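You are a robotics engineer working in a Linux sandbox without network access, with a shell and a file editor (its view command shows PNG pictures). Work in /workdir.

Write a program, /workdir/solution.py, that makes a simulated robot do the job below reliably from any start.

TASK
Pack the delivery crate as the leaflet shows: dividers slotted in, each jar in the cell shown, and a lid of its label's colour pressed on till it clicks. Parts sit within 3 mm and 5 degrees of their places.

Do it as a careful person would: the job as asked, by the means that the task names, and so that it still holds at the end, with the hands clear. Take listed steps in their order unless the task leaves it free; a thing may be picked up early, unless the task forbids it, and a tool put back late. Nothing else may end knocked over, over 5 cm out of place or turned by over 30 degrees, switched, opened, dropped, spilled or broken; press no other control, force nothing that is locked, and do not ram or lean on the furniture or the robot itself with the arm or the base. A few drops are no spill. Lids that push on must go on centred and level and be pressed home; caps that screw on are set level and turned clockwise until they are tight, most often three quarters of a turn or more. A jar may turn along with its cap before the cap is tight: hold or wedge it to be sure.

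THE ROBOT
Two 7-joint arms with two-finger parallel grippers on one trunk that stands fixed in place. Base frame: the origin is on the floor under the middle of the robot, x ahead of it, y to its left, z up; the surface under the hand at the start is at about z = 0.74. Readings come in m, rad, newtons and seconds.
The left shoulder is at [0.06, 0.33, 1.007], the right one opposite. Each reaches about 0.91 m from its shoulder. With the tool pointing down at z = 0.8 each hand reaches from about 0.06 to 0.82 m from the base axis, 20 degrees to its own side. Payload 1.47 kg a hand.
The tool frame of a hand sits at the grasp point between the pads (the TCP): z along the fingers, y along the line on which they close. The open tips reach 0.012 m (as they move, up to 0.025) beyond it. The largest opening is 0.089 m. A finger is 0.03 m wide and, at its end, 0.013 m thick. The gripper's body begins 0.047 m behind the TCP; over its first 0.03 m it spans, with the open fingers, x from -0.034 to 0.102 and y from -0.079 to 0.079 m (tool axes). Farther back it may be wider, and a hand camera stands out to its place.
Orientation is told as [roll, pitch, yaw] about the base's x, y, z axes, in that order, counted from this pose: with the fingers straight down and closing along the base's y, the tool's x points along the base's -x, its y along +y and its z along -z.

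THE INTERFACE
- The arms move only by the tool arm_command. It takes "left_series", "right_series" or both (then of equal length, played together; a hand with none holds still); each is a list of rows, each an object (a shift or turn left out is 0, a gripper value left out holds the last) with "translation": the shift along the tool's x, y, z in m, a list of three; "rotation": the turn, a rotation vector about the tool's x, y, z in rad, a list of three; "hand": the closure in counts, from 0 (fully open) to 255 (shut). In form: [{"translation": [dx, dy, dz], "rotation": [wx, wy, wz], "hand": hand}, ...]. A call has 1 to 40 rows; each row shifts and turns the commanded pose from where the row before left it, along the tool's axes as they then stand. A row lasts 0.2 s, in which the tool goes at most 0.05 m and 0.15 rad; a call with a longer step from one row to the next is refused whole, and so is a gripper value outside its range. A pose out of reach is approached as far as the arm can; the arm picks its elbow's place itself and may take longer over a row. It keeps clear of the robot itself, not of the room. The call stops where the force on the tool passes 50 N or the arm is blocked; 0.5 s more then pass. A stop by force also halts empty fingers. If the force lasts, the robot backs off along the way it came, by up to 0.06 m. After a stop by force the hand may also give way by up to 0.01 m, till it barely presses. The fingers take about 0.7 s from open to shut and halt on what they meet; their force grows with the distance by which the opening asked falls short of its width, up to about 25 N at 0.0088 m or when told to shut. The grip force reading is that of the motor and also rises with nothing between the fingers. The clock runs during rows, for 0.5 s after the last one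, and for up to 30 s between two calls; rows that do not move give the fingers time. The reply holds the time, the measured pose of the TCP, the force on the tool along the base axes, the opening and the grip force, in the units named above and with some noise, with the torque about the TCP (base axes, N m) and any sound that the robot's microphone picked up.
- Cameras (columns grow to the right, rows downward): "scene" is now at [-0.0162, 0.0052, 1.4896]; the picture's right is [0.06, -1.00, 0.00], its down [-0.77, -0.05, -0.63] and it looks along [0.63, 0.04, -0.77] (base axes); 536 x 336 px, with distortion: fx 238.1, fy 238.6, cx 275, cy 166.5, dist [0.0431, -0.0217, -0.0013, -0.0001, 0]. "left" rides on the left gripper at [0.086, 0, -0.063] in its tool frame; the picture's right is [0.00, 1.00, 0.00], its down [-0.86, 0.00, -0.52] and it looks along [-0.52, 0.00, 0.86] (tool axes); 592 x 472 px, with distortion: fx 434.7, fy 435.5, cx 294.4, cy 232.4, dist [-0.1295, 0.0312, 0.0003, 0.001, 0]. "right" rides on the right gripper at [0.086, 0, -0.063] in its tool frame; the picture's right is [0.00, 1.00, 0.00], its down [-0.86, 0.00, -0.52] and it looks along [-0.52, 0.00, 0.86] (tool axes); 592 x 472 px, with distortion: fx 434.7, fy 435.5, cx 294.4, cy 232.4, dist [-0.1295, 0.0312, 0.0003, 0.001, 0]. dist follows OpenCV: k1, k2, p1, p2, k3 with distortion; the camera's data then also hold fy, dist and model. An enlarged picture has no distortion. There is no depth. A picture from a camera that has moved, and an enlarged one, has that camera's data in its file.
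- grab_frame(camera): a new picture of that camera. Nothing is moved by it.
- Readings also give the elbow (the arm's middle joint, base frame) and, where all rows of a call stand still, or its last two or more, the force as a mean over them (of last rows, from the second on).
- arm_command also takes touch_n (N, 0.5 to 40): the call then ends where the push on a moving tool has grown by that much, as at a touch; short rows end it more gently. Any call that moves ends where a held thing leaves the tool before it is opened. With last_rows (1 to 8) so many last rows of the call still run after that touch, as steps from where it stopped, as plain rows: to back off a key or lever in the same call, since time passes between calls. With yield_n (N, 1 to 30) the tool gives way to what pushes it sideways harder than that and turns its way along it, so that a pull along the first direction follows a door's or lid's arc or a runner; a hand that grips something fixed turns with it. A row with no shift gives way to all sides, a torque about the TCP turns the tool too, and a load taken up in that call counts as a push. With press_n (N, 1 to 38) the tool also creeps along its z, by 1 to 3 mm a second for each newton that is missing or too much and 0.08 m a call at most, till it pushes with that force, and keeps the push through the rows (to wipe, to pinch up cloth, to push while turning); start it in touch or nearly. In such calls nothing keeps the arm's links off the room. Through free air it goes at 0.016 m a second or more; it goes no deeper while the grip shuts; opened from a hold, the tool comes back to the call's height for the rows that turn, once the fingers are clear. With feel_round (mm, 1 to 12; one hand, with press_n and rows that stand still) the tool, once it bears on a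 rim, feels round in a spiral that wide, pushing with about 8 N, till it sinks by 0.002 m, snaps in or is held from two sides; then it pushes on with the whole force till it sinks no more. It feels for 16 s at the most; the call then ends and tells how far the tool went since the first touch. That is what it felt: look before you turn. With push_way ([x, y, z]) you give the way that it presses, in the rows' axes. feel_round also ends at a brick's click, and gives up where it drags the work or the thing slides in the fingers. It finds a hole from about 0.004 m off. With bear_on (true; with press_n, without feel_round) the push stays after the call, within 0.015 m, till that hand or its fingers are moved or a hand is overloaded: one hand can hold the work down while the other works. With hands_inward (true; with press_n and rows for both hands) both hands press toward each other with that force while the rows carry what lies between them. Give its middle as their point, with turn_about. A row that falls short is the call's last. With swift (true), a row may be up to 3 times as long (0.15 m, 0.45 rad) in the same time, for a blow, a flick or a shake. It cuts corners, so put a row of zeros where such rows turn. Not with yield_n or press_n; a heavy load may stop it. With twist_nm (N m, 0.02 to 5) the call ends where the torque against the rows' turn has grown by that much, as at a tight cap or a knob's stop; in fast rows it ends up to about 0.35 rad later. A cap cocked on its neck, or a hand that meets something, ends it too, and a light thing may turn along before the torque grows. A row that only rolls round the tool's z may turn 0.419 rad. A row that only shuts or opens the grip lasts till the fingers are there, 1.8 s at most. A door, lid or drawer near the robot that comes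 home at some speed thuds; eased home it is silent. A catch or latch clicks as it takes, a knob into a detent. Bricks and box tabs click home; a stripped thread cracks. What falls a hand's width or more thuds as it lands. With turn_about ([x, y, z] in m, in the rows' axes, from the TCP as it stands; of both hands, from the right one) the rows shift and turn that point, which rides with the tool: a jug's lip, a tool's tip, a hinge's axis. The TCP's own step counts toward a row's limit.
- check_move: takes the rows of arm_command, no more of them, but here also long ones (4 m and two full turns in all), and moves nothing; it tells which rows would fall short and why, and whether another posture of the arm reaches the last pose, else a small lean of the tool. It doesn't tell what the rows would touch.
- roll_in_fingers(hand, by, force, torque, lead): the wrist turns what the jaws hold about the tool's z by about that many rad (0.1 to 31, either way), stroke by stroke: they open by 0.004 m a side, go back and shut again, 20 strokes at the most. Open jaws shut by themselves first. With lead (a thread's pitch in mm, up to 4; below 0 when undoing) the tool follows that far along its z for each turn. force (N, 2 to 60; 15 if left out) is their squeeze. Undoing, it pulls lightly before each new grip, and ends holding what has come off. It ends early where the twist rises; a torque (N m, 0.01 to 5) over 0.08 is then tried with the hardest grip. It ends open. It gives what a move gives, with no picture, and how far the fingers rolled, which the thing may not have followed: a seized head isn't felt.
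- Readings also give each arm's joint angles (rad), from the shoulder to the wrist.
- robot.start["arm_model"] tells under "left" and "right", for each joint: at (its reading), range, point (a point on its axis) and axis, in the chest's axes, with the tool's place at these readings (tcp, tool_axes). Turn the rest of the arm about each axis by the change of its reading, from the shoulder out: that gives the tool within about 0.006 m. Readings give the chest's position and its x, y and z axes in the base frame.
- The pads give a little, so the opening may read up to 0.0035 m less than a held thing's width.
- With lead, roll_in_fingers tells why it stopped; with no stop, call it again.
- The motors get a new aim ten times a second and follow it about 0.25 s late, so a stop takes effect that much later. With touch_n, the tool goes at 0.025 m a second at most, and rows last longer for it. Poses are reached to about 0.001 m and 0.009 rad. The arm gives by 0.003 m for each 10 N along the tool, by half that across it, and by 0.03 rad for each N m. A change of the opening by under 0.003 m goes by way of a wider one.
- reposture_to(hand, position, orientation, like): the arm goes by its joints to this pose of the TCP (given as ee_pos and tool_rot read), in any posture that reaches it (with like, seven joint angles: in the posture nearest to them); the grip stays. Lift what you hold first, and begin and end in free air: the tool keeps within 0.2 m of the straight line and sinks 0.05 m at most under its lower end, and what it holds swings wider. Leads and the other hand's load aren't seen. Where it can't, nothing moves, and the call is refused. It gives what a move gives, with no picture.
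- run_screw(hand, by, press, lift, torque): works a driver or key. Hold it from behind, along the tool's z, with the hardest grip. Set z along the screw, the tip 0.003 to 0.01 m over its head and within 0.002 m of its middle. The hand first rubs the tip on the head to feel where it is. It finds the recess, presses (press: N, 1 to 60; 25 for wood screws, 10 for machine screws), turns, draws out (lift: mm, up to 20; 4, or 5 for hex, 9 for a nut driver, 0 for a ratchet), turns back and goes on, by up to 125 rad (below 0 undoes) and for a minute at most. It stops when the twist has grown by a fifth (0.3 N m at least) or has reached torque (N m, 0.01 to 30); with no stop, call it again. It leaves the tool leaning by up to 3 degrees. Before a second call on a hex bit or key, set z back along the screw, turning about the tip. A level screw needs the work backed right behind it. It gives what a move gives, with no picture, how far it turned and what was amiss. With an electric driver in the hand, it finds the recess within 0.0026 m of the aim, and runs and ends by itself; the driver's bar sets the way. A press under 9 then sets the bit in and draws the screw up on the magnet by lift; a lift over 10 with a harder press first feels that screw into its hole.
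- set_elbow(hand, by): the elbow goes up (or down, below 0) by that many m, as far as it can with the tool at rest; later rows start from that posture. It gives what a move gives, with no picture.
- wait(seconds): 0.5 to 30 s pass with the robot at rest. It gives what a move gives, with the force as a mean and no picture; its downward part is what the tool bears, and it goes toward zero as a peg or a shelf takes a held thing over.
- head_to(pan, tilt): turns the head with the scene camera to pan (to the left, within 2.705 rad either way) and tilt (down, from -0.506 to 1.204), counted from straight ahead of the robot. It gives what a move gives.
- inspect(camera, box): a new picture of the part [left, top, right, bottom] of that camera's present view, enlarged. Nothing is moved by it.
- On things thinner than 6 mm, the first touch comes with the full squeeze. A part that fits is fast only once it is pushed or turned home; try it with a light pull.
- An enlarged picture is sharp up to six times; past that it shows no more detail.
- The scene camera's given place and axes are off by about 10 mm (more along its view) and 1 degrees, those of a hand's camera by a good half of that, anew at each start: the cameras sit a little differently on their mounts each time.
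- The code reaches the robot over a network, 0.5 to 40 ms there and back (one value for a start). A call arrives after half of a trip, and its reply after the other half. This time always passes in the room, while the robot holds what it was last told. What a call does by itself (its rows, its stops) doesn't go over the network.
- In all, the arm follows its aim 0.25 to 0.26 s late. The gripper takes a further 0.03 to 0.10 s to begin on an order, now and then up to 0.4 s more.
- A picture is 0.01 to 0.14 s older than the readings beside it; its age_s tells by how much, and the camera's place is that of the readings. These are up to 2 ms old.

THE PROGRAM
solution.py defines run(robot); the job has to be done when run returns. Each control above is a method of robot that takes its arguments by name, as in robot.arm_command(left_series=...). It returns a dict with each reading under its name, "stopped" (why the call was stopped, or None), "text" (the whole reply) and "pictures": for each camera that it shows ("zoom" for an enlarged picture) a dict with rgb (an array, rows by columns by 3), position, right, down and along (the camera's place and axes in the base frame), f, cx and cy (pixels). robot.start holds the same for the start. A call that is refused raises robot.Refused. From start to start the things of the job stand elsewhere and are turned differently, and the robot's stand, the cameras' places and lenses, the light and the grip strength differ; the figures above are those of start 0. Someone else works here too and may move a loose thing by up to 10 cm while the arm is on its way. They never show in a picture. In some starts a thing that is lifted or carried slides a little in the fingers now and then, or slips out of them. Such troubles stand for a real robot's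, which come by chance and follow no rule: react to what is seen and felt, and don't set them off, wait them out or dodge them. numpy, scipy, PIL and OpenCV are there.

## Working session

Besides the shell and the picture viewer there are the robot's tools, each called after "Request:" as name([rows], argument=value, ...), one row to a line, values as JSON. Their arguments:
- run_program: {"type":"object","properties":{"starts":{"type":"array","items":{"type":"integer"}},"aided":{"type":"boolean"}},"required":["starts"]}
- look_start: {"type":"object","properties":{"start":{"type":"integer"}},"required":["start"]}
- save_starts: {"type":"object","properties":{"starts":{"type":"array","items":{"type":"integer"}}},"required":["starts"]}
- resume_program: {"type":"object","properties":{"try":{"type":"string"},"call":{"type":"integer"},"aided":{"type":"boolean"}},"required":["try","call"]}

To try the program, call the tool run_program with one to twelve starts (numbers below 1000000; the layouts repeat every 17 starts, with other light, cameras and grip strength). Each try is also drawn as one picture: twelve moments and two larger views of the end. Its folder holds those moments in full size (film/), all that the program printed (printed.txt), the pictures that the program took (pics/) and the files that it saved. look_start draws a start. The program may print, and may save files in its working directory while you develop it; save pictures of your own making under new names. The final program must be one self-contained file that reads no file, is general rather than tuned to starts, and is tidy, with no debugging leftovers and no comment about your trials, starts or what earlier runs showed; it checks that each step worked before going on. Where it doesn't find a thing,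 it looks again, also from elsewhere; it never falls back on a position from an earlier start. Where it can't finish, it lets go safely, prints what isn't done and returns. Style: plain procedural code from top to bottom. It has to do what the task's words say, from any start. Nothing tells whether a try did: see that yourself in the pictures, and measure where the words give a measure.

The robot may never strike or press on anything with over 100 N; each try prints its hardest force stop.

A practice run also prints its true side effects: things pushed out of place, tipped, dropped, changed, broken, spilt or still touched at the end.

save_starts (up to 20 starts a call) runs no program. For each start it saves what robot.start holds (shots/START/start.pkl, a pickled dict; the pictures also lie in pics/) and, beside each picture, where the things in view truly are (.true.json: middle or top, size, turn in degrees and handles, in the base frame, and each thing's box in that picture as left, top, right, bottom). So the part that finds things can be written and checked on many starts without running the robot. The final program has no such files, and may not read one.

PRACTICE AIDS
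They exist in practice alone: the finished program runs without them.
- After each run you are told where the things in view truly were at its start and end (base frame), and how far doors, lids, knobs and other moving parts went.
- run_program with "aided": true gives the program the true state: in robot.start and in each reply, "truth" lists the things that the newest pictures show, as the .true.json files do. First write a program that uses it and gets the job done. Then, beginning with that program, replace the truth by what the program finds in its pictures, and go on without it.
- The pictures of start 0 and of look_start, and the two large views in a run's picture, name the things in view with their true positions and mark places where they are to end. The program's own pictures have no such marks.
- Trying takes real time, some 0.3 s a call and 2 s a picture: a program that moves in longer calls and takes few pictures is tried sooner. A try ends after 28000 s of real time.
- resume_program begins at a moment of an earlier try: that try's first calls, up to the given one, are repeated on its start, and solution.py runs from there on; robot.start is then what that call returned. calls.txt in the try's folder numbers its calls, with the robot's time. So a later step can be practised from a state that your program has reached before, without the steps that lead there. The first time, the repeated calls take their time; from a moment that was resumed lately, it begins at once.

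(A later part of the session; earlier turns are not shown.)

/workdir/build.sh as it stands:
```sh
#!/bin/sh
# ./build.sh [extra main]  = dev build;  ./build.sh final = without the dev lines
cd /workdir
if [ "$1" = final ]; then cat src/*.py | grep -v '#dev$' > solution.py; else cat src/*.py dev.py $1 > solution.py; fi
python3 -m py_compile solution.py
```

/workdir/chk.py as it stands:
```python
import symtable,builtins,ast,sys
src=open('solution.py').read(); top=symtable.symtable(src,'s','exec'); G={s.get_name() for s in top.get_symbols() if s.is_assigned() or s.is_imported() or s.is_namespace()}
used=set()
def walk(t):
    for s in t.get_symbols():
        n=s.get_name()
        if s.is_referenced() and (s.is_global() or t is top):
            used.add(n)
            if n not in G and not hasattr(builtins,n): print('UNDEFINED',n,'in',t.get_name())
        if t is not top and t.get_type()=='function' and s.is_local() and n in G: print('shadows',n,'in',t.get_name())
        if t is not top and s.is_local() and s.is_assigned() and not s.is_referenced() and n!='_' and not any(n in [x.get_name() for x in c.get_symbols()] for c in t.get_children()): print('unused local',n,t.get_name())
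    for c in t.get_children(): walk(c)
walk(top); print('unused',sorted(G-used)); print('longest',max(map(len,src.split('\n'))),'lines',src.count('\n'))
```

```bash
cd /workdir; cat src/10_base.py src/50_motion.py; ./tx.sh 036_start0 120 138 left 2>&1 | cut -c1-230;  ./tx.sh 036_start0 120 138 right 2>&1 | cut -c1-230
```

```text
"""Pack the delivery crate as its leaflet shows: dividers, then row by row the jars and their lids."""
import functools
import itertools

import cv2
import numpy as np
from scipy import ndimage, optimize, spatial
from scipy.spatial.transform import Rotation

# Sizes in metres. Every part has its origin in the middle of its foot, x along its length and z up.
TABLE = 0.74
TRAY_L, TRAY_W, TRAY_H, TRAY_FLOOR = 0.33, 0.27, 0.014, 0.004
CRATE_L, CRATE_W, CRATE_H, CRATE_FLOOR = 0.292, 0.152, 0.038, 0.008
WALL, LINER, LINER_H, SLOT, PITCH = 0.005, 0.004, 0.036, 0.0076, 0.070
LONG, SHORT, THICK, HIGH, NOTCH = 0.280, 0.140, 0.006, 0.042, 0.0215
RACK_FLOOR, RACK_PITCH, RAIL_ASIDE, RAIL_H = 0.006, 0.036, 0.045, 0.014
JAR_R, JAR_H, BAND_LOW, BAND_HIGH = 0.026, 0.078, 0.0305, 0.0605
NECK_R, NECK_Z, RIM_R, RIM_Z = 0.0237, 0.064, 0.0226, 0.0762
LID_R, LID_H, LID_SEAT = 0.0275, 0.014, 0.068
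LEAFLET_W, LEAFLET_H, LEAFLET_LEAN = 0.42, 0.297, 0.51
PLAN_ASIDE, PLAN_UP, PLAN_PITCH = 0.101, 0.042, 0.032

RISE = 0.11  # at this height over the table a thing is clear of the tops of all others
ROOM = 0.008  # a hand that keeps this far from other things is well clear of them
ON_TABLE = [0.003, 0.003, 1e-5, 1e-5, 1e-5, 0.02]  # how freely a fit may shift and turn a thing that stands on the table
JAMMED = 1.5  # a lid or divider that pulls the hand down with more newtons than this is not free
WIDE_OPEN = 0.089
MEETING = (0.52, 0.0, 0.95)  # where the hands pass a part to each other
CAMERA_AT, CAMERA_TIP = np.array([0.0862, 0.0, -0.063]), 0.5431  # a hand camera's place in its tool frame
ELBOW_UP = [-0.67, -0.59, 0.0, 2.34, 0.0, 1.4, -2.24]  # a parked arm's joints, far from their limits

CAMERAS = ("left", "right", "scene")
COLOURS = ("red", "yellow", "green", "blue")
WOOD = {"scene": (1.68, 1, 0.39), "left": (1.66, 1, 0.44), "right": (1.6, 1, 0.47)}  # the crate's colour without a cast
DIVIDERS = ("long divider", "short divider")
SIDE = {"left": 1.0, "right": -1.0}
SHOULDER = {hand: np.array([0.06, side * 0.33, 1.007]) for hand, side in SIDE.items()}
OTHER = {"left": "right", "right": "left"}
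DOWN = np.diag([-1.0, 1.0, -1.0])
UP = np.array([0.0, 0.0, 1.0])
DEG = np.pi / 180

# What the program knows: the last readings, the cameras' mounting errors and the things' poses.
known = {}


class Trouble(Exception):
    """A step did not work out."""


class Stuck(Trouble):
    """An arm could not follow its rows."""


# ---------------------------------------------------------------- poses

def rot(vector):
    return cv2.Rodrigues(np.asarray(vector, float))[0]


def rotvec(matrix):
    return Rotation.from_matrix(matrix).as_rotvec()


def frame(place=(0, 0, 0), axes=np.eye(3)):
    pose = np.eye(4)
    pose[:3, :3], pose[:3, 3] = axes, place
    return pose


def flat(x, y, z, yaw=0.0):
    return frame((x, y, z), rot(UP * yaw))


def nudge(six):
    return frame(six[:3], rot(six[3:6]))


def shifted(pose, by):
    return frame(by) @ pose


def apply(pose, points):
    return np.asarray(points, float) @ pose[:3, :3].T + pose[:3, 3]


def inverse(pose):
    return np.linalg.inv(pose)


def yaw_of(pose):
    return np.arctan2(pose[1, 0], pose[0, 0])


def tilt_of(pose):
    return np.arccos(np.clip(pose[2, 2], -1, 1))


def wrap(angle, period=2 * np.pi):
    return (angle + period / 2) % period - period / 2


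def heading(angle):
    return np.array([np.cos(angle), np.sin(angle), 0.0])


def unit(vectors):
    return vectors / np.maximum(np.linalg.norm(vectors, axis=-1, keepdims=True), 1e-12)


def upright(pose):
    return flat(*pose[:3, 3], yaw_of(pose))


def levelled(pose):
    """A pose without its tilt, if that is as small as errors of measurement are."""
    return upright(pose) if tilt_of(pose) < 6 * DEG else pose


def level_grid(low, high, cell, z):
    """The points of a level grid between two corners, by row and column."""
    return np.stack(np.meshgrid(np.arange(low[0], high[0], cell), np.arange(low[1], high[1], cell), [z]), -1)[:, :, 0]


def apart(a, b):
    """The level distance between two poses."""
    return np.linalg.norm(a[:2, 3] - b[:2, 3])


def count_near(pose, others):
    return sum(apart(pose, other) < 0.03 for other in others)


def box(pose, low, high):
    """A box between two corners given in a pose's axes, as its middle's pose and half sizes."""
    low, high = np.array(low, float), np.array(high, float)
    return pose @ frame((low + high) / 2), np.abs(high - low) / 2


def beam(a, b, half):
    """A square box from one point to another."""
    along = unit(b - a)
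    aside = unit(np.cross(along, (0.01, 0.02, 1)))
    return frame((a + b) / 2, np.c_[along, aside, np.cross(along, aside)]), np.array([np.linalg.norm(b - a) / 2 + half, half, half])


def points_in(boxes, step):
    """Points that fill the boxes to their corners."""
    grids = [np.meshgrid(*[np.linspace(-h, h, int(2 * h / step) + 2) for h in half]) for _, half in boxes]
    return np.vstack([apply(pose, np.reshape(grid, (3, -1)).T) for (pose, _), grid in zip(boxes, grids)])


# ---------------------------------------------------------------- moving

def tool_of(hand):
    return tool_in(known["reading"], hand)


def rows_along(hand, poses, step=0.04):
    """The rows that lead from pose to pose in straight lines."""
    rows = []
    for a, b in zip(poses, poses[1:]):
        (tip_a, yaw_a), (tip_b, yaw_b) = tip_and_yaw(hand, a), tip_and_yaw(hand, b)
        turn = np.hypot(np.linalg.norm(tip_b - tip_a), yaw_b - yaw_a)
        count = int(max(np.linalg.norm(b[:3, 3] - a[:3, 3]) / step, turn / 0.135)) + 1
        last = a
        for share in np.arange(1, count + 1) / count:
            now = frame(a[:3, 3] + share * (b[:3, 3] - a[:3, 3]),
                        rot(tip_a + share * (tip_b - tip_a)) @ rot(UP * (yaw_a + share * (yaw_b - yaw_a))) @ DOWN)
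            change = inverse(last) @ now
            rows.append({"translation": change[:3, 3].tolist(), "rotation": rotvec(change[:3, :3]).tolist()})
            last = now
    return rows


def rows_by(hand, shift, step):
    """The rows of a straight shift, given in the base's axes."""
    count = int(np.linalg.norm(shift) / step) + 1
    return [{"translation": (np.asarray(shift) @ tool_of(hand)[:3, :3] / count).tolist()} for _ in range(count)]


def rest(count):
    return [{} for _ in range(count)]


def take_reading(reading):
    """Notes a reply and returns why its call stopped, or None. Raises Trouble if the held thing is gone."""
    known["reading"] = reading
    known["heard"] += str(reading.get("heard", ""))
    if known["held"]:
        hand, thing = known["held"]["hand"], known["held"]["thing"]
        if reading[hand + "_width"] < 0.5 * known["held"]["width"] or "left the tool" in (reading["stopped"] or ""):
            log('SLIP', thing["kind"], six(held_pose()), st(hand))  #dev
            if "place" not in thing:
                # Till it is found it counts as lying on the floor below, where it is in nothing's way.
                thing.update(pose=flat(*held_pose()[:2, 3], 0), astray=True)
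            known["held"] = None
            raise Trouble("it slipped out of the fingers")
    return reading["stopped"]


def holds(hand):
    return known["held"] is not None and known["held"]["hand"] == hand


def held_pose():
    return tool_of(known["held"]["hand"]) @ known["held"]["hold"]


def play(robot, hand, rows, **options):
    for first in range(0, len(rows), 40):
        stopped = take_reading(robot.arm_command(**{hand + "_series": rows[first:first + 40]}, **options))
        if stopped:
            return stopped
    return None


def move(robot, hand, *poses, step=0.04):
    """Goes through free air to the last of the poses."""
    def arrived():
        miss = inverse(tool_of(hand)) @ poses[-1]
        return np.linalg.norm(miss[:3, 3]) < 0.003 and np.linalg.norm(rotvec(miss[:3, :3])) < 0.03

    stopped = play(robot, hand, rows_along(hand, (tool_of(hand),) + poses, step) + rest(3))
    if not stopped and not arrived():
        stopped = play(robot, hand, rest(4))
    for raise_elbow in (False, True):
        if not stopped and not arrived():
            log('  short', diff(tool_of(hand), poses[-1]), known["reading"][hand + "_joint angles"])  #dev
            if raise_elbow:
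                take_reading(robot.set_elbow(hand=hand, by=0.2))
            stopped = play(robot, hand, rows_along(hand, (tool_of(hand), poses[-1]), step / 2) + rest(4))
    if stopped or not arrived():
        known["missed"][hand].append(poses[-1])
        raise Stuck(f"the {hand} arm did not arrive")


def reposture(robot, hand, tool, like):
    offset = known["offset"][hand]
    angles = Rotation.from_matrix(rot(-offset[3:]) @ tool[:3, :3] @ DOWN).as_euler("xyz")
    try:
        take_reading(robot.reposture_to(hand=hand, position=(tool[:3, 3] - offset[:3]).tolist(),
                                        orientation=angles.tolist(), like=list(like)))
    except robot.Refused:
        log('  refused')  #dev
        move(robot, hand, tool)


def settle(robot, hand, goal, near=0.0005, tries=4):
    """Brings the tool, which is in free air and close by, as near to a pose as the arm's smallest steps allow."""
    aim = goal
    for _ in range(tries):
        reposture(robot, hand, aim, known["reading"][hand + "_joint angles"])
        miss = tool_of(hand) @ inverse(goal)
        turn = rotvec(miss[:3, :3])
        if apart(tool_of(hand), goal) < near and abs(turn[2]) < 6 * near:
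            return
        aim = frame(goal[:3, 3], rot(-0.5 * turn) @ aim[:3, :3])


def feel_to(robot, hand, place, force, step):
    """Goes gently to a place, and tells whether it touched something on the way."""
    return bool(play(robot, hand, rows_by(hand, place - tool_of(hand)[:3, 3], step) + rest(1), touch_n=force))


def lower(robot, hand, z, force, step):
    """Goes gently straight down to a height, and tells whether it touched something on the way."""
    place = tool_of(hand)[:3, 3]
    return place[2] > z and feel_to(robot, hand, np.r_[place[:2], z], force, step)


def lift(robot, hand, by):
    """Raises the tool, gently at first."""
    start = min(by, 0.03)
    if play(robot, hand, rows_by(hand, UP * start, 0.006) + rows_by(hand, UP * (by - start), 0.025) + rest(1)):
        raise Trouble(f"the {hand} hand caught on something")


def force_after(robot, hand, shift, still):
    """Makes a small shift, stands still for some rows and returns the force on the tool."""
    play(robot, hand, rows_by(hand, shift, 0.003) + rest(still))
    return np.array(known["reading"].get(hand + "_mean force", known["reading"][hand + "_contact_force"]))


def set_opening(robot, hand, width):
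    counts = np.interp(width, [0, 0.012, 0.026, 0.047, 0.068, WIDE_OPEN], [255, 220, 180, 120, 60, 0])
    play(robot, hand, [{"hand": int(counts)}] + rest(2))
    return known["reading"][hand + "_width"]


def look(robot, camera, window=None):
    if window is None:
        picture = robot.grab_frame(camera=camera)["pictures"][camera]
    else:
        picture = robot.inspect(camera=camera, box=[int(side) for side in window])["pictures"]["zoom"]
    return make_view(picture, camera, known["reading"])


def zoom(robot, low, high):
    """The scene camera's enlarged picture of a box in the room."""
    pixels = project(known["scene"], np.array(list(itertools.product(*zip(low, high)))))
    return look(robot, "scene", np.r_[np.maximum(pixels.min(0), 0), np.minimum(pixels.max(0), known["scene"]["rgb"].shape[1::-1])])


def park_pose(hand):
    """A place out of the other hand's way and out of the scene camera's view; with a load, over the table."""
    return tool_at((0.47, SIDE[hand] * 0.43, 0.93) if holds(hand) else (0.30, SIDE[hand] * 0.52, 1.05), SIDE[hand] * 90 * DEG)


def travel(robot, hand, goal):
    """Goes to a pose over the tops of all things, and only straight out and back near the leaflet."""
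    if apart(goal, park_pose(hand)) > 0.02:
        park(robot, OTHER[hand])
    start = tool_of(hand)
    way = [shifted(pose, (0.62 - pose[0, 3], 0, max(0, 0.93 - pose[2, 3]))) for pose in (start, goal) if pose[0, 3] > 0.7]
    move(robot, hand, *way, goal)


def park(robot, *hands):
    """Takes hands to their parking places, where an arm that has wound itself up gets its elbow up again."""
    for hand in hands:
        pose = frame(park_pose(hand)[:3, 3], (tool_of(hand) if holds(hand) else park_pose(hand))[:3, :3])
        stuck = False
        if apart(tool_of(hand), pose) > 0.02:
            try:
                travel(robot, hand, pose)
            except Stuck:
                stuck = True
                play(robot, hand, rows_by(hand, UP * max(1.0 - tool_of(hand)[2, 3], 0), 0.02))
        joints = np.array(known["reading"][hand + "_joint angles"])
        if stuck or joints[5] < 0 or (not holds(hand) and np.abs(joints - ELBOW_UP).max() > 0.8):
            reposture(robot, hand, shifted(pose, UP * max(1.0 - pose[2, 3], 0)), ELBOW_UP)



#120 arm_command {'right_series': 13, 'touch_n': 2.5}  ee_pos: [0.2988, 0.5212, 1.0533] F: [-0.1, 0.1, 0.1] torque: [0.04, 0.02, -0.01] width: 0.0891 
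#121 arm_command {'right_series': 4}  ee_pos: [0.2988, 0.5212, 1.0533] F: [0.1, -0.9, 1.5] torque: [0.0, -0.02, -0.03] width: 0.0891 
#122 arm_command {'right_series': 9, 'touch_n': 2.5}  ee_pos: [0.2988, 0.5212, 1.0534] F: [0.8, 0.3, 0.7] torque: [-0.02, -0.02, 0.01] width: 0.0891 stopped in row 2 (right hand): the force on the tool changed by as much as was as
#123 arm_command {'right_series': 8, 'touch_n': 2.5}  ee_pos: [0.2988, 0.5212, 1.0533] F: [0.4, 0.2, -0.4] torque: [0.03, 0.01, 0.05] width: 0.0891 stopped in row 2 (right hand): the force on the tool changed by as much as was ask
#124 arm_command {'right_series': 4}  ee_pos: [0.2988, 0.5212, 1.0534] F: [0.4, 0.9, 1.1] torque: [-0.01, 0.02, -0.03] width: 0.0891 
#125 arm_command {'right_series': 9}  ee_pos: [0.2988, 0.5212, 1.0533] F: [-0.1, -0.2, -0.3] torque: [0.01, 0.02, 0.03] width: 0.0891 
#126 arm_command {'right_series': 9}  ee_pos: [0.2988, 0.5212, 1.0534] F: [-0.1, 0.5, -0.2] torque: [0.0, 0.0, -0.01] width: 0.0891 
#127 arm_command {'right_series': 9}  ee_pos: [0.2988, 0.5212, 1.0534] F: [-1.2, -0.6, 0.2] torque: [-0.02, -0.01, 0.0] width: 0.0891 
#128 arm_command {'right_series': 9}  ee_pos: [0.2988, 0.5212, 1.0533] F: [0.4, -0.4, 0.3] torque: [-0.01, -0.01, 0.0] width: 0.0891 
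#129 arm_command {'right_series': 8}  ee_pos: [0.2988, 0.5212, 1.0533] F: [-0.4, -0.2, 0.3] torque: [-0.04, -0.01, -0.02] width: 0.0891 
#130 arm_command {'right_series': 15}  ee_pos: [0.2988, 0.5212, 1.0534] F: [0.4, 0.1, 0.1] torque: [0.01, 0.03, 0.04] width: 0.0891 
#131 arm_command {'right_series': 10, 'touch_n': 2}  ee_pos: [0.2988, 0.5212, 1.0533] F: [0.5, -0.2, 0.1] torque: [0.01, 0.04, -0.03] width: 0.0891 
#132 inspect {'camera': 'scene', 'box': [248, 148, 353, 223]}  
#133 arm_command {'right_series': 8}  ee_pos: [0.2988, 0.5212, 1.0534] F: [-0.4, -1.0, 0.3] torque: [0.01, -0.02, 0.0] width: 0.0891 
#134 arm_command {'right_series': 15}  ee_pos: [0.2986, 0.5214, 1.0533] F: [-0.2, 0.7, -0.6] torque: [0.01, 0.01, 0.01] width: 0.0891 stopped in row 4 (right hand): the held thing left the tool; the commanded pose is now the measu
#135 arm_command {'right_series': 3}  ee_pos: [0.2988, 0.5212, 1.0533] F: [0.2, -0.7, 0.6] torque: [-0.03, 0.01, -0.02] width: 0.0891 
#136 arm_command {'right_series': 16}  ee_pos: [0.2989, 0.5211, 1.0533] F: [0.9, 0.5, 0.4] torque: [0.01, -0.01, -0.01] width: 0.0891 
#137 arm_command {'right_series': 4}  ee_pos: [0.2989, 0.5211, 1.0533] F: [-0.2, 0.5, 0.4] torque: [0.0, 0.01, -0.02] width: 0.0891 
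#138 arm_command {'right_series': 5}  


#120 arm_command {'series': 13, 'touch_n': 2.5}  ee_pos: [0.4633, 0.0109, 0.8077] F: [0.2, -0.4, -0.3] torque: [-0.01, 0.01, 0.03] width: 0.0061 
#121 arm_command {'series': 4}  ee_pos: [0.4633, 0.0109, 0.8078] F: [-0.2, -0.2, -0.2] torque: [-0.03, 0.01, 0.03] width: 0.0061 
#122 arm_command {'series': 9, 'touch_n': 2.5}  ee_pos: [0.4633, 0.0109, 0.8073] F: [-0.3, -0.3, 0.0] torque: [-0.02, -0.01, -0.03] width: 0.0061 stopped in row 2 (right hand): the force on the tool changed by as much as was asked
#123 arm_command {'series': 8, 'touch_n': 2.5}  ee_pos: [0.4634, 0.0109, 0.8073] F: [0.0, 0.5, 0.4] torque: [-0.01, 0.01, 0.02] width: 0.0061 stopped in row 2 (right hand): the force on the tool changed by as much as was asked; th
#124 arm_command {'series': 4}  ee_pos: [0.4635, 0.0109, 0.8073] F: [0.7, -0.2, 0.0] torque: [-0.02, 0.0, 0.01] width: 0.0061 
#125 arm_command {'series': 9}  ee_pos: [0.4633, 0.0106, 0.817] F: [0.4, 0.2, -0.5] torque: [-0.02, -0.03, 0.0] width: 0.0061 
#126 arm_command {'series': 9}  ee_pos: [0.4632, 0.0108, 0.8265] F: [-0.3, 0.1, -0.5] torque: [0.01, -0.01, 0.0] width: 0.0061 
#127 arm_command {'series': 9}  ee_pos: [0.464, 0.0106, 0.8375] F: [-0.5, -0.6, -0.3] torque: [-0.03, 0.02, 0.0] width: 0.0061 
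#128 arm_command {'series': 9}  ee_pos: [0.4636, 0.0107, 0.8476] F: [-0.1, -0.3, 0.0] torque: [-0.02, 0.0, 0.05] width: 0.0061 
#129 arm_command {'series': 8}  ee_pos: [0.4631, 0.0106, 0.8828] F: [0.2, -0.1, -1.0] torque: [0.02, 0.0, 0.01] width: 0.0061 
#130 arm_command {'series': 15}  ee_pos: [0.5288, -0.0938, 0.8862] F: [-0.8, -0.1, -0.6] torque: [0.01, -0.01, 0.01] width: 0.0061 
#131 arm_command {'series': 10, 'touch_n': 2}  ee_pos: [0.5291, -0.094, 0.8447] F: [0.1, 1.0, -0.9] torque: [0.01, -0.01, 0.02] width: 0.0061 
#132 inspect {'camera': 'scene', 'box': [248, 148, 353, 223]}  
#133 arm_command {'series': 8}  ee_pos: [0.5287, -0.0947, 0.8972] F: [-0.1, 0.7, -0.8] torque: [0.0, 0.02, 0.0] width: 0.0054 
#134 arm_command {'series': 15}  ee_pos: [0.5176, -0.0761, 0.8952] F: [-1.2, 2.5, 0.7] torque: [-0.1, -0.05, -0.04] width: 0.0002 stopped in row 4 (right hand): the held thing left the tool; the commanded pose is now the measured 
#135 arm_command {'series': 3}  ee_pos: [0.5187, -0.0785, 0.8945] F: [-0.2, 0.3, 0.5] torque: [0.02, 0.03, 0.01] width: 0.0131 
#136 arm_command {'series': 16}  ee_pos: [0.2968, -0.5185, 1.0481] F: [0.4, 0.5, -0.3] torque: [-0.01, -0.02, -0.03] width: 0.0131 
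#137 arm_command {'series': 4}  ee_pos: [0.2969, -0.5184, 1.0481] F: [0.2, -0.1, -0.1] torque: [0.01, 0.01, 0.0] width: 0.0131 
#138 arm_command {'series': 5}  
```

```bash
cd /workdir; cat src/70_take.py src/80_run.py
```

```text
# ---------------------------------------------------------------- taking parts up

def close_on(robot, hand, thing, tool, width):
    """Shuts the fingers on a part that they were to grip with the tool at a pose, and notes how they hold it."""
    opening = set_opening(robot, hand, 0)
    log('  shut', diff(tool_of(hand), tool)[:3], st(hand))  #dev
    if not -0.004 < opening - width < 0.0015:
        raise Trouble(f"the fingers did not close on the {thing['kind']}")
    # The pads bring the part to their middle; along them it stays where it was.
    miss = inverse(tool_of(hand)) @ tool
    hold = frame(miss[:3, 3] * (1, 0, 1), rot(rotvec(miss[:3, :3]) * (0, 1, 0))) @ inverse(tool) @ thing["pose"]
    known["held"] = {"hand": hand, "thing": thing, "hold": hold, "width": width, "from": thing["pose"], "failures": 0}


def grip(robot, hand, thing, tool):
    """Closes the fingers on a part that rests somewhere; one that stands gets a last look from just above."""
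    width = stance(thing["kind"], thing["pose"])[2][1]
    stands = tilt_of(thing["pose"]) < 6 * DEG
    grasp, up = inverse(upright(thing["pose"])) @ tool, unit(UP - tool[2, 1] * tool[:3, 1])
    log('grasp', thing["kind"], thing.get("colour"), hand, six(tool)[:3], 'lean %.0f yaw %.0f' % (tipping(tool) / DEG, tip_and_yaw(hand, tool)[1] / DEG), 'room %.1f' % (1e3 * clearance(tool, obstacles(tool, thing), to_take(width), width)))  #dev
    travel(robot, hand, shifted(tool, up * 0.045 + UP * (RISE - 0.045)))
    set_opening(robot, hand, to_take(width))
    touched = feel_to(robot, hand, tool[:3, 3] + up * 0.045, 2, 0.005)
    if stands:
        known['tag'] = 'hover'  #dev
        if not thing.get("astray") and (thing["kind"] != "jar" or tipping(tool) < 25 * DEG):
            try:
                refit_thing([look(robot, hand)], thing, 0.006)
            except Trouble:
                # A packed part has only just been measured and cannot have left its cell.
                if "place" not in thing:
                    raise
        thing["pose"] = upright(thing["pose"])
        tool = thing["pose"] @ grasp
    settle(robot, hand, shifted(tool, up * 0.042), 0.001, 2)
    for short, step in ((0.012, 0.004), (0, 0.0015)):
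        touched = touched or feel_to(robot, hand, tool[:3, 3] + up * short, 2, step)
    if touched and (tool_of(hand)[:3, 3] - tool[:3, 3]) @ up > 0.003:
        known["felt"].append(apply(tool_of(hand), [(0, s * (to_take(width) / 2 + 0.007), finger_reach(width)) for s in (-1, 1)]))
        raise Trouble("the fingers met something")
    close_on(robot, hand, thing, tool, width)


def shove(robot, part):
    """Makes room round a part that the fingers cannot get at, by pushing it or the crate beside it a little way."""
    thing, way, far, hand, tool = choose_shove(part)
    log('shove', thing["kind"], six(thing["pose"]), way, far, hand, apply(tool, UP * finger_reach(0)) * 1e3, tipping(tool) / DEG)  #dev
    travel(robot, hand, shifted(tool, UP * RISE))
    set_opening(robot, hand, 0)
    if all(lower(robot, hand, tool[2, 3] + 0.008, 2, step) for step in (0.005, 0.002)):
        known["missed"][hand].append(tool)
    else:
        settle(robot, hand, shifted(tool, UP * 0.007), 0.001, 2)
        if lower(robot, hand, tool[2, 3], 1.5, 0.0008):
            log('  rests', diff(tool_of(hand), tool), st(hand))  #dev
            settle(robot, hand, shifted(tool_of(hand), UP * 0.0015), tries=1)
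        log('  from', diff(tool_of(hand), tool)[:3])  #dev
        start = tool_of(hand)
        if feel_to(robot, hand, start[:3, 3] + way * (far + 0.006), 4 if thing is part else 12, 0.003):
            known["missed"][hand].append(tool)
        log('  shoved', diff(tool_of(hand), tool)[:3], known["reading"]["stopped"])  #dev
        move_thing(thing, shifted(thing["pose"], way * max(apart(tool_of(hand), start) - 0.006, 0)))
    lift(robot, hand, RISE)
    if thing is not part:
        park(robot, hand)
        seek_crate(middle_zoom(robot, thing["pose"][1, 3]))


def pull_free(robot):
    """Frees the held lid from a tray's rim on which it is jammed: a long, steady pull while the other hand holds the tray down."""
    puller = known["held"]["hand"]
    hand, pull = OTHER[puller], min(18, 0.8 * known["reading"][puller + "_grip_force"])
    force = force_after(robot, puller, -UP * 0.006, 4)
    start, tool = tool_of(puller), choose_pin(hand)
    if tool is None:
        let_go(robot)
        raise Trouble("the tray cannot be held down")
    try:
        log('  pin', six(tool)[:3], tipping(tool) / DEG, pull)  #dev
        set_opening(robot, hand, 0)
        move(robot, hand, shifted(tool, UP * 0.16) @ frame(-UP * 0.1), shifted(tool, UP * 0.07))
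        lower(robot, hand, tool[2, 3] - 0.012, 3, 0.003)
        play(robot, hand, rest(15), press_n=36, push_way=(-UP @ tool_of(hand)[:3, :3]).tolist(), bear_on=True)
        for _ in range(80):
            force = force_after(robot, puller, (0.0003 * (force + UP * pull)).clip(-0.004, 0.004), 20)
            log('  pull', diff(tool_of(puller), start)[:3], force, known["reading"][puller + "_torque"], known["reading"][hand + "_contact_force"])  #dev
            # The lid may swing in the fingers and still hang on the rim, so it is free only well above it.
            if force[2] > -JAMMED and tool_of(puller)[2, 3] > start[2, 3] + 0.04:
                return
        raise Trouble("the lid does not come off the tray")
    except Trouble:
        if known["held"]:
            let_go(robot)
        raise
    finally:
        lift(robot, hand, 0.07)
        move(robot, hand, shifted(tool_of(hand), UP * 0.09) @ frame(-UP * 0.1))
        park(robot, hand)


def draw_out(robot):
    """Eases the held divider up and tells whether it came free. One that takes the crate along is lowered again."""
    hand = known["held"]["hand"]
    start = tool_of(hand)[2, 3]
    for _ in range(4):
        force = force_after(robot, hand, UP * 0.01, 5)
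        log('  draw', force, known["reading"][hand + "_torque"])  #dev
        if force[2] < -JAMMED:
            lower(robot, hand, start, 6, 0.001)
            return False
    return True


def pick(robot, kind, colour, goal):
    """Lifts a loose part of a kind and colour: a stray one first, else the one that is easiest to put at the goal."""
    def grasp_for(thing):
        merit, hand, tool = choose_grasp(thing, goal)
        if hand is None:
            merit, hand, tool = choose_grasp(thing)
            merit = max(merit, -0.02) - 0.02
        return merit, hand, tool

    def promise(thing):
        return (0.05 if thing.get("astray") else grasp_for(thing)[0]) - 0.03 * sum(thing is other for other in known["tried"])

    thing = max(loose(kind, colour), key=promise)
    known["tried"].append(thing)
    try:
        for shoves in range(5):
            if thing.get("astray"):
                scrutinise(robot, thing)
            else:
                known['tag'] = 'view'  #dev
                _, hand, tool = grasp_for(thing)
                hand = hand or ("left" if thing["pose"][1, 3] > 0 else "right")
                view = examine(robot, hand, thing, None if tool is None else tip_and_yaw(hand, tool)[1])
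                refit_thing([view], thing, 0.024)
                if kind == "lid":
                    refit_trays([view])
            _, hand, tool = grasp_for(thing)
            if hand is not None:
                break
            if shoves == 4:
                raise Trouble(f"there is no way to grip the {kind}")
            shove(robot, thing)
        grip(robot, hand, thing, tool)
        if kind == "lid" and force_after(robot, hand, UP * 0.006, 5)[2] < -JAMMED:
            pull_free(robot)
        if kind in DIVIDERS and in_crate(thing["pose"][:3, 3]) and not draw_out(robot):
            let_go(robot)
            raise Trouble("the divider is jammed in the crate")
    except Trouble:
        thing["astray"] = True
        raise
    thing["astray"] = False
    known.update(tried=[], sought=[])
    lift(robot, hand, goal_rise(thing["pose"]))


def carry(robot, goal):
    """Carries the held thing to above a goal, and returns the turn with which it is to be set there."""
    tool = choose_placing(goal)
    if tool is None:
        raise Trouble("there is no room for the hand")
    travel(robot, known["held"]["hand"], shifted(tool, UP * goal_rise(goal)))
    return inverse(goal) @ tool @ known["held"]["hold"]


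def tool_for(pose):
    """The tool pose at which the held thing has a pose."""
    return pose @ inverse(known["held"]["hold"])


def let_go(robot, place=None):
    """Opens the fingers, notes the thing as packed if it has reached its place, and lifts the hand clear."""
    hand, thing, width = (known["held"][key] for key in ("hand", "thing", "width"))
    thing["pose"], known["held"] = upright(held_pose()), None
    if place is not None:
        thing["place"], thing["pose"][2, 3] = place, TABLE + place[2, 3]
    set_opening(robot, hand, to_leave(width))
    lift(robot, hand, goal_rise(thing["pose"]) + 0.005)


def set_down(robot, tool, doubt):
    """Lowers the held thing till it stands; the ground must be met within the doubt of the tool's height."""
    hand = known["held"]["hand"]
    early = lower(robot, hand, tool[2, 3] + doubt + 0.002, 2, 0.004)
    if not early:
        settle(robot, hand, shifted(tool, UP * (doubt + 0.002)))
    stands = not early and lower(robot, hand, tool[2, 3] - doubt - 0.004, 3, 0.001)
    log('  down', diff(tool_of(hand), tool), early, stands, st(hand)[-60:])  #dev
    if not stands:
        raise Trouble("it did not come to stand where it should")


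def spare_spots(thing):
    """Where the held thing could be stood, the best first: on a tray, or for a divider in the rack."""
    if thing["kind"] in DIVIDERS:
        spots = [known["held"]["from"]] + [pose for _, pose in rack_places(things_of("rack")[0]["pose"])]
        taken = [other["pose"] for other in things_of(*DIVIDERS) if other is not thing]
        return [spot for spot in spots if tilt_of(spot) < DEG and not count_near(spot, taken)]
    spots = tray_spots(0.04)
    rooms = [np.linalg.norm((obstacles(spot, thing) - spot[:3, 3])[:, :2], axis=1).min() for spot in spots]
    return [spot for room, spot in sorted(zip(rooms, spots), key=lambda entry: 0.1 * apart(entry[1], held_pose()) - entry[0]) if room > 0.04]


def free_spot(goal):
    """A spot where the held thing can be stood, and taken from to the goal with another grasp; or None."""
    thing = known["held"]["thing"]
    for spot in spare_spots(thing):
        thing["pose"] = spot
        if not count_near(spot, known["unfit"]) and choose_placing(spot) is not None and choose_grasp(thing, goal)[1] is not None:
            return spot
    return None


def set_aside(robot, spot):
    """Stands the held thing on a spot."""
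    log('aside', six(spot))  #dev
    thing = known["held"]["thing"]
    known["unfit"].append(spot)
    set_down(robot, tool_for(spot @ carry(robot, spot)), 0.012 if thing["kind"] in ROUND else 0.006)
    known["unfit"].pop()
    let_go(robot)
    thing["pose"][2, 3] = spot[2, 3]


def hand_over(robot):
    """Passes the held part to the other hand, so that it hangs the right way up."""
    giver, thing, given = (known["held"][key] for key in ("hand", "thing", "width"))
    taker, width, origin = OTHER[giver], KINDS[thing["kind"]]["size"][1], known["held"]["from"]
    offering, taking = choose_meeting()
    if offering is None:
        raise Trouble(f"the {thing['kind']} cannot be passed to the other hand")
    log('meet', giver, six(offering), six(taking))  #dev
    travel(robot, giver, frame(offering[:3, 3], tool_of(giver)[:3, :3]))
    move(robot, giver, offering, step=0.025)
    grasp = inverse(offering @ known["held"]["hold"]) @ taking
    set_opening(robot, taker, WIDE_OPEN)
    move(robot, taker, taking @ frame(-UP * 0.11))
    known['tag'] = 'meet'  #dev
    refit_held([look(robot, hand) for hand in SIDE])
    thing["pose"] = held_pose()
    taking = thing["pose"] @ grasp
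    set_opening(robot, taker, to_take(width) + 0.004)
    move(robot, taker, taking @ frame(-UP * 0.045), step=0.02)
    settle(robot, taker, taking @ frame(-UP * 0.045), 0.001, 2)
    try:
        if feel_to(robot, taker, taking[:3, 3], 2, 0.003):
            raise Trouble("the hands met")
        close_on(robot, taker, thing, taking, width)
    finally:
        leaving = giver if holds(taker) else taker
        set_opening(robot, leaving, to_take(given if holds(taker) else width))
        move(robot, leaving, tool_of(leaving) @ frame(-UP * 0.1), step=0.01)
        park(robot, leaving)
    known["held"]["from"] = origin


# ---------------------------------------------------------------- the job

def back_off(robot):
    """After a step that failed, opens empty fingers that are shut and lifts the hands over everything."""
    for hand in SIDE:
        lowest = apply(held_pose(), KINDS[known["held"]["thing"]["kind"]]["points"])[:, 2].min() if holds(hand) else tool_of(hand)[2, 3] - 0.025
        if not holds(hand) and known["reading"][hand + "_grip_force"] > 10:
            set_opening(robot, hand, known["reading"][hand + "_width"] + 0.012)
        if lowest < TABLE + RISE - 0.01:
            lift(robot, hand, TABLE + RISE - lowest)


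def forget_failures():
    """Clears the notes of what did not work: parts tried, places searched, spots unfit to stand on, touches and missed poses."""
    known.update(tried=[], sought=[], unfit=[], felt=[], missed={hand: [] for hand in SIDE})


def keep_trying(robot, step, tries):
    """Does a step till it works; it is told how often it has failed."""
    for attempt in range(tries):
        try:
            if attempt:
                back_off(robot)
            return step(robot, attempt)
        except Trouble as trouble:
            log('TROUBLE', trouble, known["reading"]["stopped"], known["heard"][-20:])  #dev
            reason = trouble
    raise reason


def fetch(robot, kind, colour, goal):
    """Gets a part into a hand that holds it the right way for putting it at the goal."""
    for _ in range(5):
        if not known["held"]:
            pick(robot, kind, colour, goal)
        if tipping(tool_for(goal)) < (KINDS[kind]["lean"] + 4) * DEG and choose_placing(goal) is not None:
            return
        spot = free_spot(goal)
        if spot is None:
            hand_over(robot)
        else:
            set_aside(robot, spot)
    raise Trouble("no grasp reaches its place")


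def pack(robot, attempt, kind, colour, place):
    """Brings one part to its place in the crate and makes sure that it sits there."""
    thing, held = next((thing for thing in packed(kind) if thing["place"] is place), None), known["held"]
    if thing is None and held:
        # A hold that keeps failing is given up: the part is laid down and taken anew.
        held["failures"] += 1
        if held["failures"] > 2:
            withdraw(robot, held["failures"] - 3)
            held["thing"]["astray"] = True
    if thing is None and not loose(kind, colour) and attempt > 2:
        known["things"].append({"kind": kind, "colour": colour, "pose": known["crate"]["pose"], "astray": True})
    if attempt:
        survey(robot, attempt - 1)
    if thing is None or is_held(thing):
        if not known["held"] and not loose(kind, colour):
            raise Trouble(f"no loose {kind} for it is in sight")
        fetch(robot, kind, colour, jar_under(place)["pose"] @ frame(UP * LID_SEAT) if kind == "lid" else known["crate"]["pose"] @ place)
        known["hand"], thing = known["held"]["hand"], known["held"]["thing"]
        if kind in DIVIDERS:
            slot_in(robot, place, attempt > 0)
        elif kind == "jar" or "place" in thing:
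            stand_in(robot, place)
        else:
            press_on(robot, place, attempt > 0)
    try:
        confirm(robot, known["hand"], thing)
    except Trouble:
        # A jar or divider that fails its check twice is taken out again like any stray part.
        thing["doubted"] = not thing.get("doubted")
        if not thing["doubted"] and kind != "lid" and not is_held(thing):
            del thing["place"]
            thing["astray"] = True
        raise
    forget_failures()


def leaflet_steps():
    """The parts in the leaflet's order, as (name, kind, colour, place in the crate)."""
    steps = [("the long divider", "long divider", None, flat(0, 0, CRATE_FLOOR))]
    steps += [(f"short divider {k + 1}", "short divider", None, flat((k - 1) * PITCH, 0, CRATE_FLOOR, np.pi / 2)) for k in range(3)]
    for row, name in enumerate(("back", "front")):
        cells = [(known["plan"][4 * row + k], flat((k - 1.5) * PITCH, (0.5 - row) * PITCH, CRATE_FLOOR)) for k in range(4)]
        # Each hand begins with the cell farthest from it: the jars come from the left, the lids from the right.
        cells.sort(key=lambda cell: (known["crate"]["pose"] @ cell[1])[1, 3])
        steps += [(f"the {name} row's {colour} jar", "jar", colour, place) for colour, place in cells]
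        steps += [(f"the {name} row's {colour} lid", "lid", colour, shifted(place, UP * LID_SEAT)) for colour, place in cells[::-1]]
    return steps


def check_all(robot, attempt):
    """Looks over the packed crate once more, and sees to every lid that is not plainly in its place."""
    park(robot, *SIDE)
    known['tag'] = 'end'  #dev
    seek_crate(middle_zoom(robot, known["crate"]["pose"][1, 3]))
    view = crate_zoom(robot)
    refit_crate([view])
    for lid in packed("lid"):
        refit_thing([view], lid)
        log('FINAL', lid["colour"], six(inverse(known["crate"]["pose"] @ lid["place"]) @ lid["pose"])[:3])  #dev
    for lid in packed("lid"):
        if misplacement(lid)[0] > 0.0022:
            confirm(robot, known["hand"], lid)


def withdraw(robot, attempt):
    """Puts back what is still held and parks both hands."""
    back_off(robot)
    if known["held"]:
        hand, origin = known["held"]["hand"], known["held"]["from"]
        if attempt == 0:
            origin = origin @ carry(robot, origin)
        lower(robot, hand, tool_for(origin)[2, 3] - 0.02, 3, 0.002)
        let_go(robot)
    park(robot, *SIDE)


def run(robot):
    robot = Spy(robot)  #dev
    crate = {"kind": "crate", "pose": np.eye(4)}
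    known.update(reading=robot.start, heard="", held=None, hand="right", crate=crate, things=[crate],
                 offset={hand: np.zeros(6) for hand in SIDE}, mount={camera: np.zeros(6) for camera in CAMERAS},
                 balance={camera: np.ones(3) for camera in CAMERAS})
    forget_failures()
    for camera in CAMERAS:
        known["scene"] = make_view(robot.start["pictures"][camera], camera, robot.start)
    to_do = ["the dividers", "the jars", "the lids"]
    try:
        keep_trying(robot, withdraw, 2)
        for step in (measure_crate, read_leaflet, find_dividers, find_parts):
            keep_trying(robot, step, 5)
        steps = leaflet_steps()
        to_do = [step[0] for step in steps] + ["the last check"]
        for _, kind, colour, place in steps:
            checkpoint(len(to_do))  #dev
            keep_trying(robot, functools.partial(pack, kind=kind, colour=colour, place=place), 9)
            to_do.pop(0)
        keep_trying(robot, check_all, 3)
        print("The crate is packed.")
    except Trouble as trouble:
        print(f"Stopped because {trouble}. Not done: {', '.join(to_do)}.")
    finally:  #dev
        dump()  #dev
    try:
        keep_trying(robot, withdraw, 3)
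    except Trouble as trouble:
        print(f"The hands are not parked because {trouble}.")
```

```bash
cd /workdir; ./build.sh final; python3 chk.py | grep -E "UNDEF|^unused \["; grep -nE "#dev|log\(|Spy|checkpoint|dump\(|known\['tag'\]|open\(" solution.py; wc -l solution.py; cp solution.py tmp/final_037.py; diff tmp/final_028.py solution.py | grep -c '^[<>]'
```

```text
unused ['rim_points', 'run']
275:            levels = np.log(view["rgb"] + 0.006)
2256 solution.py
62
```

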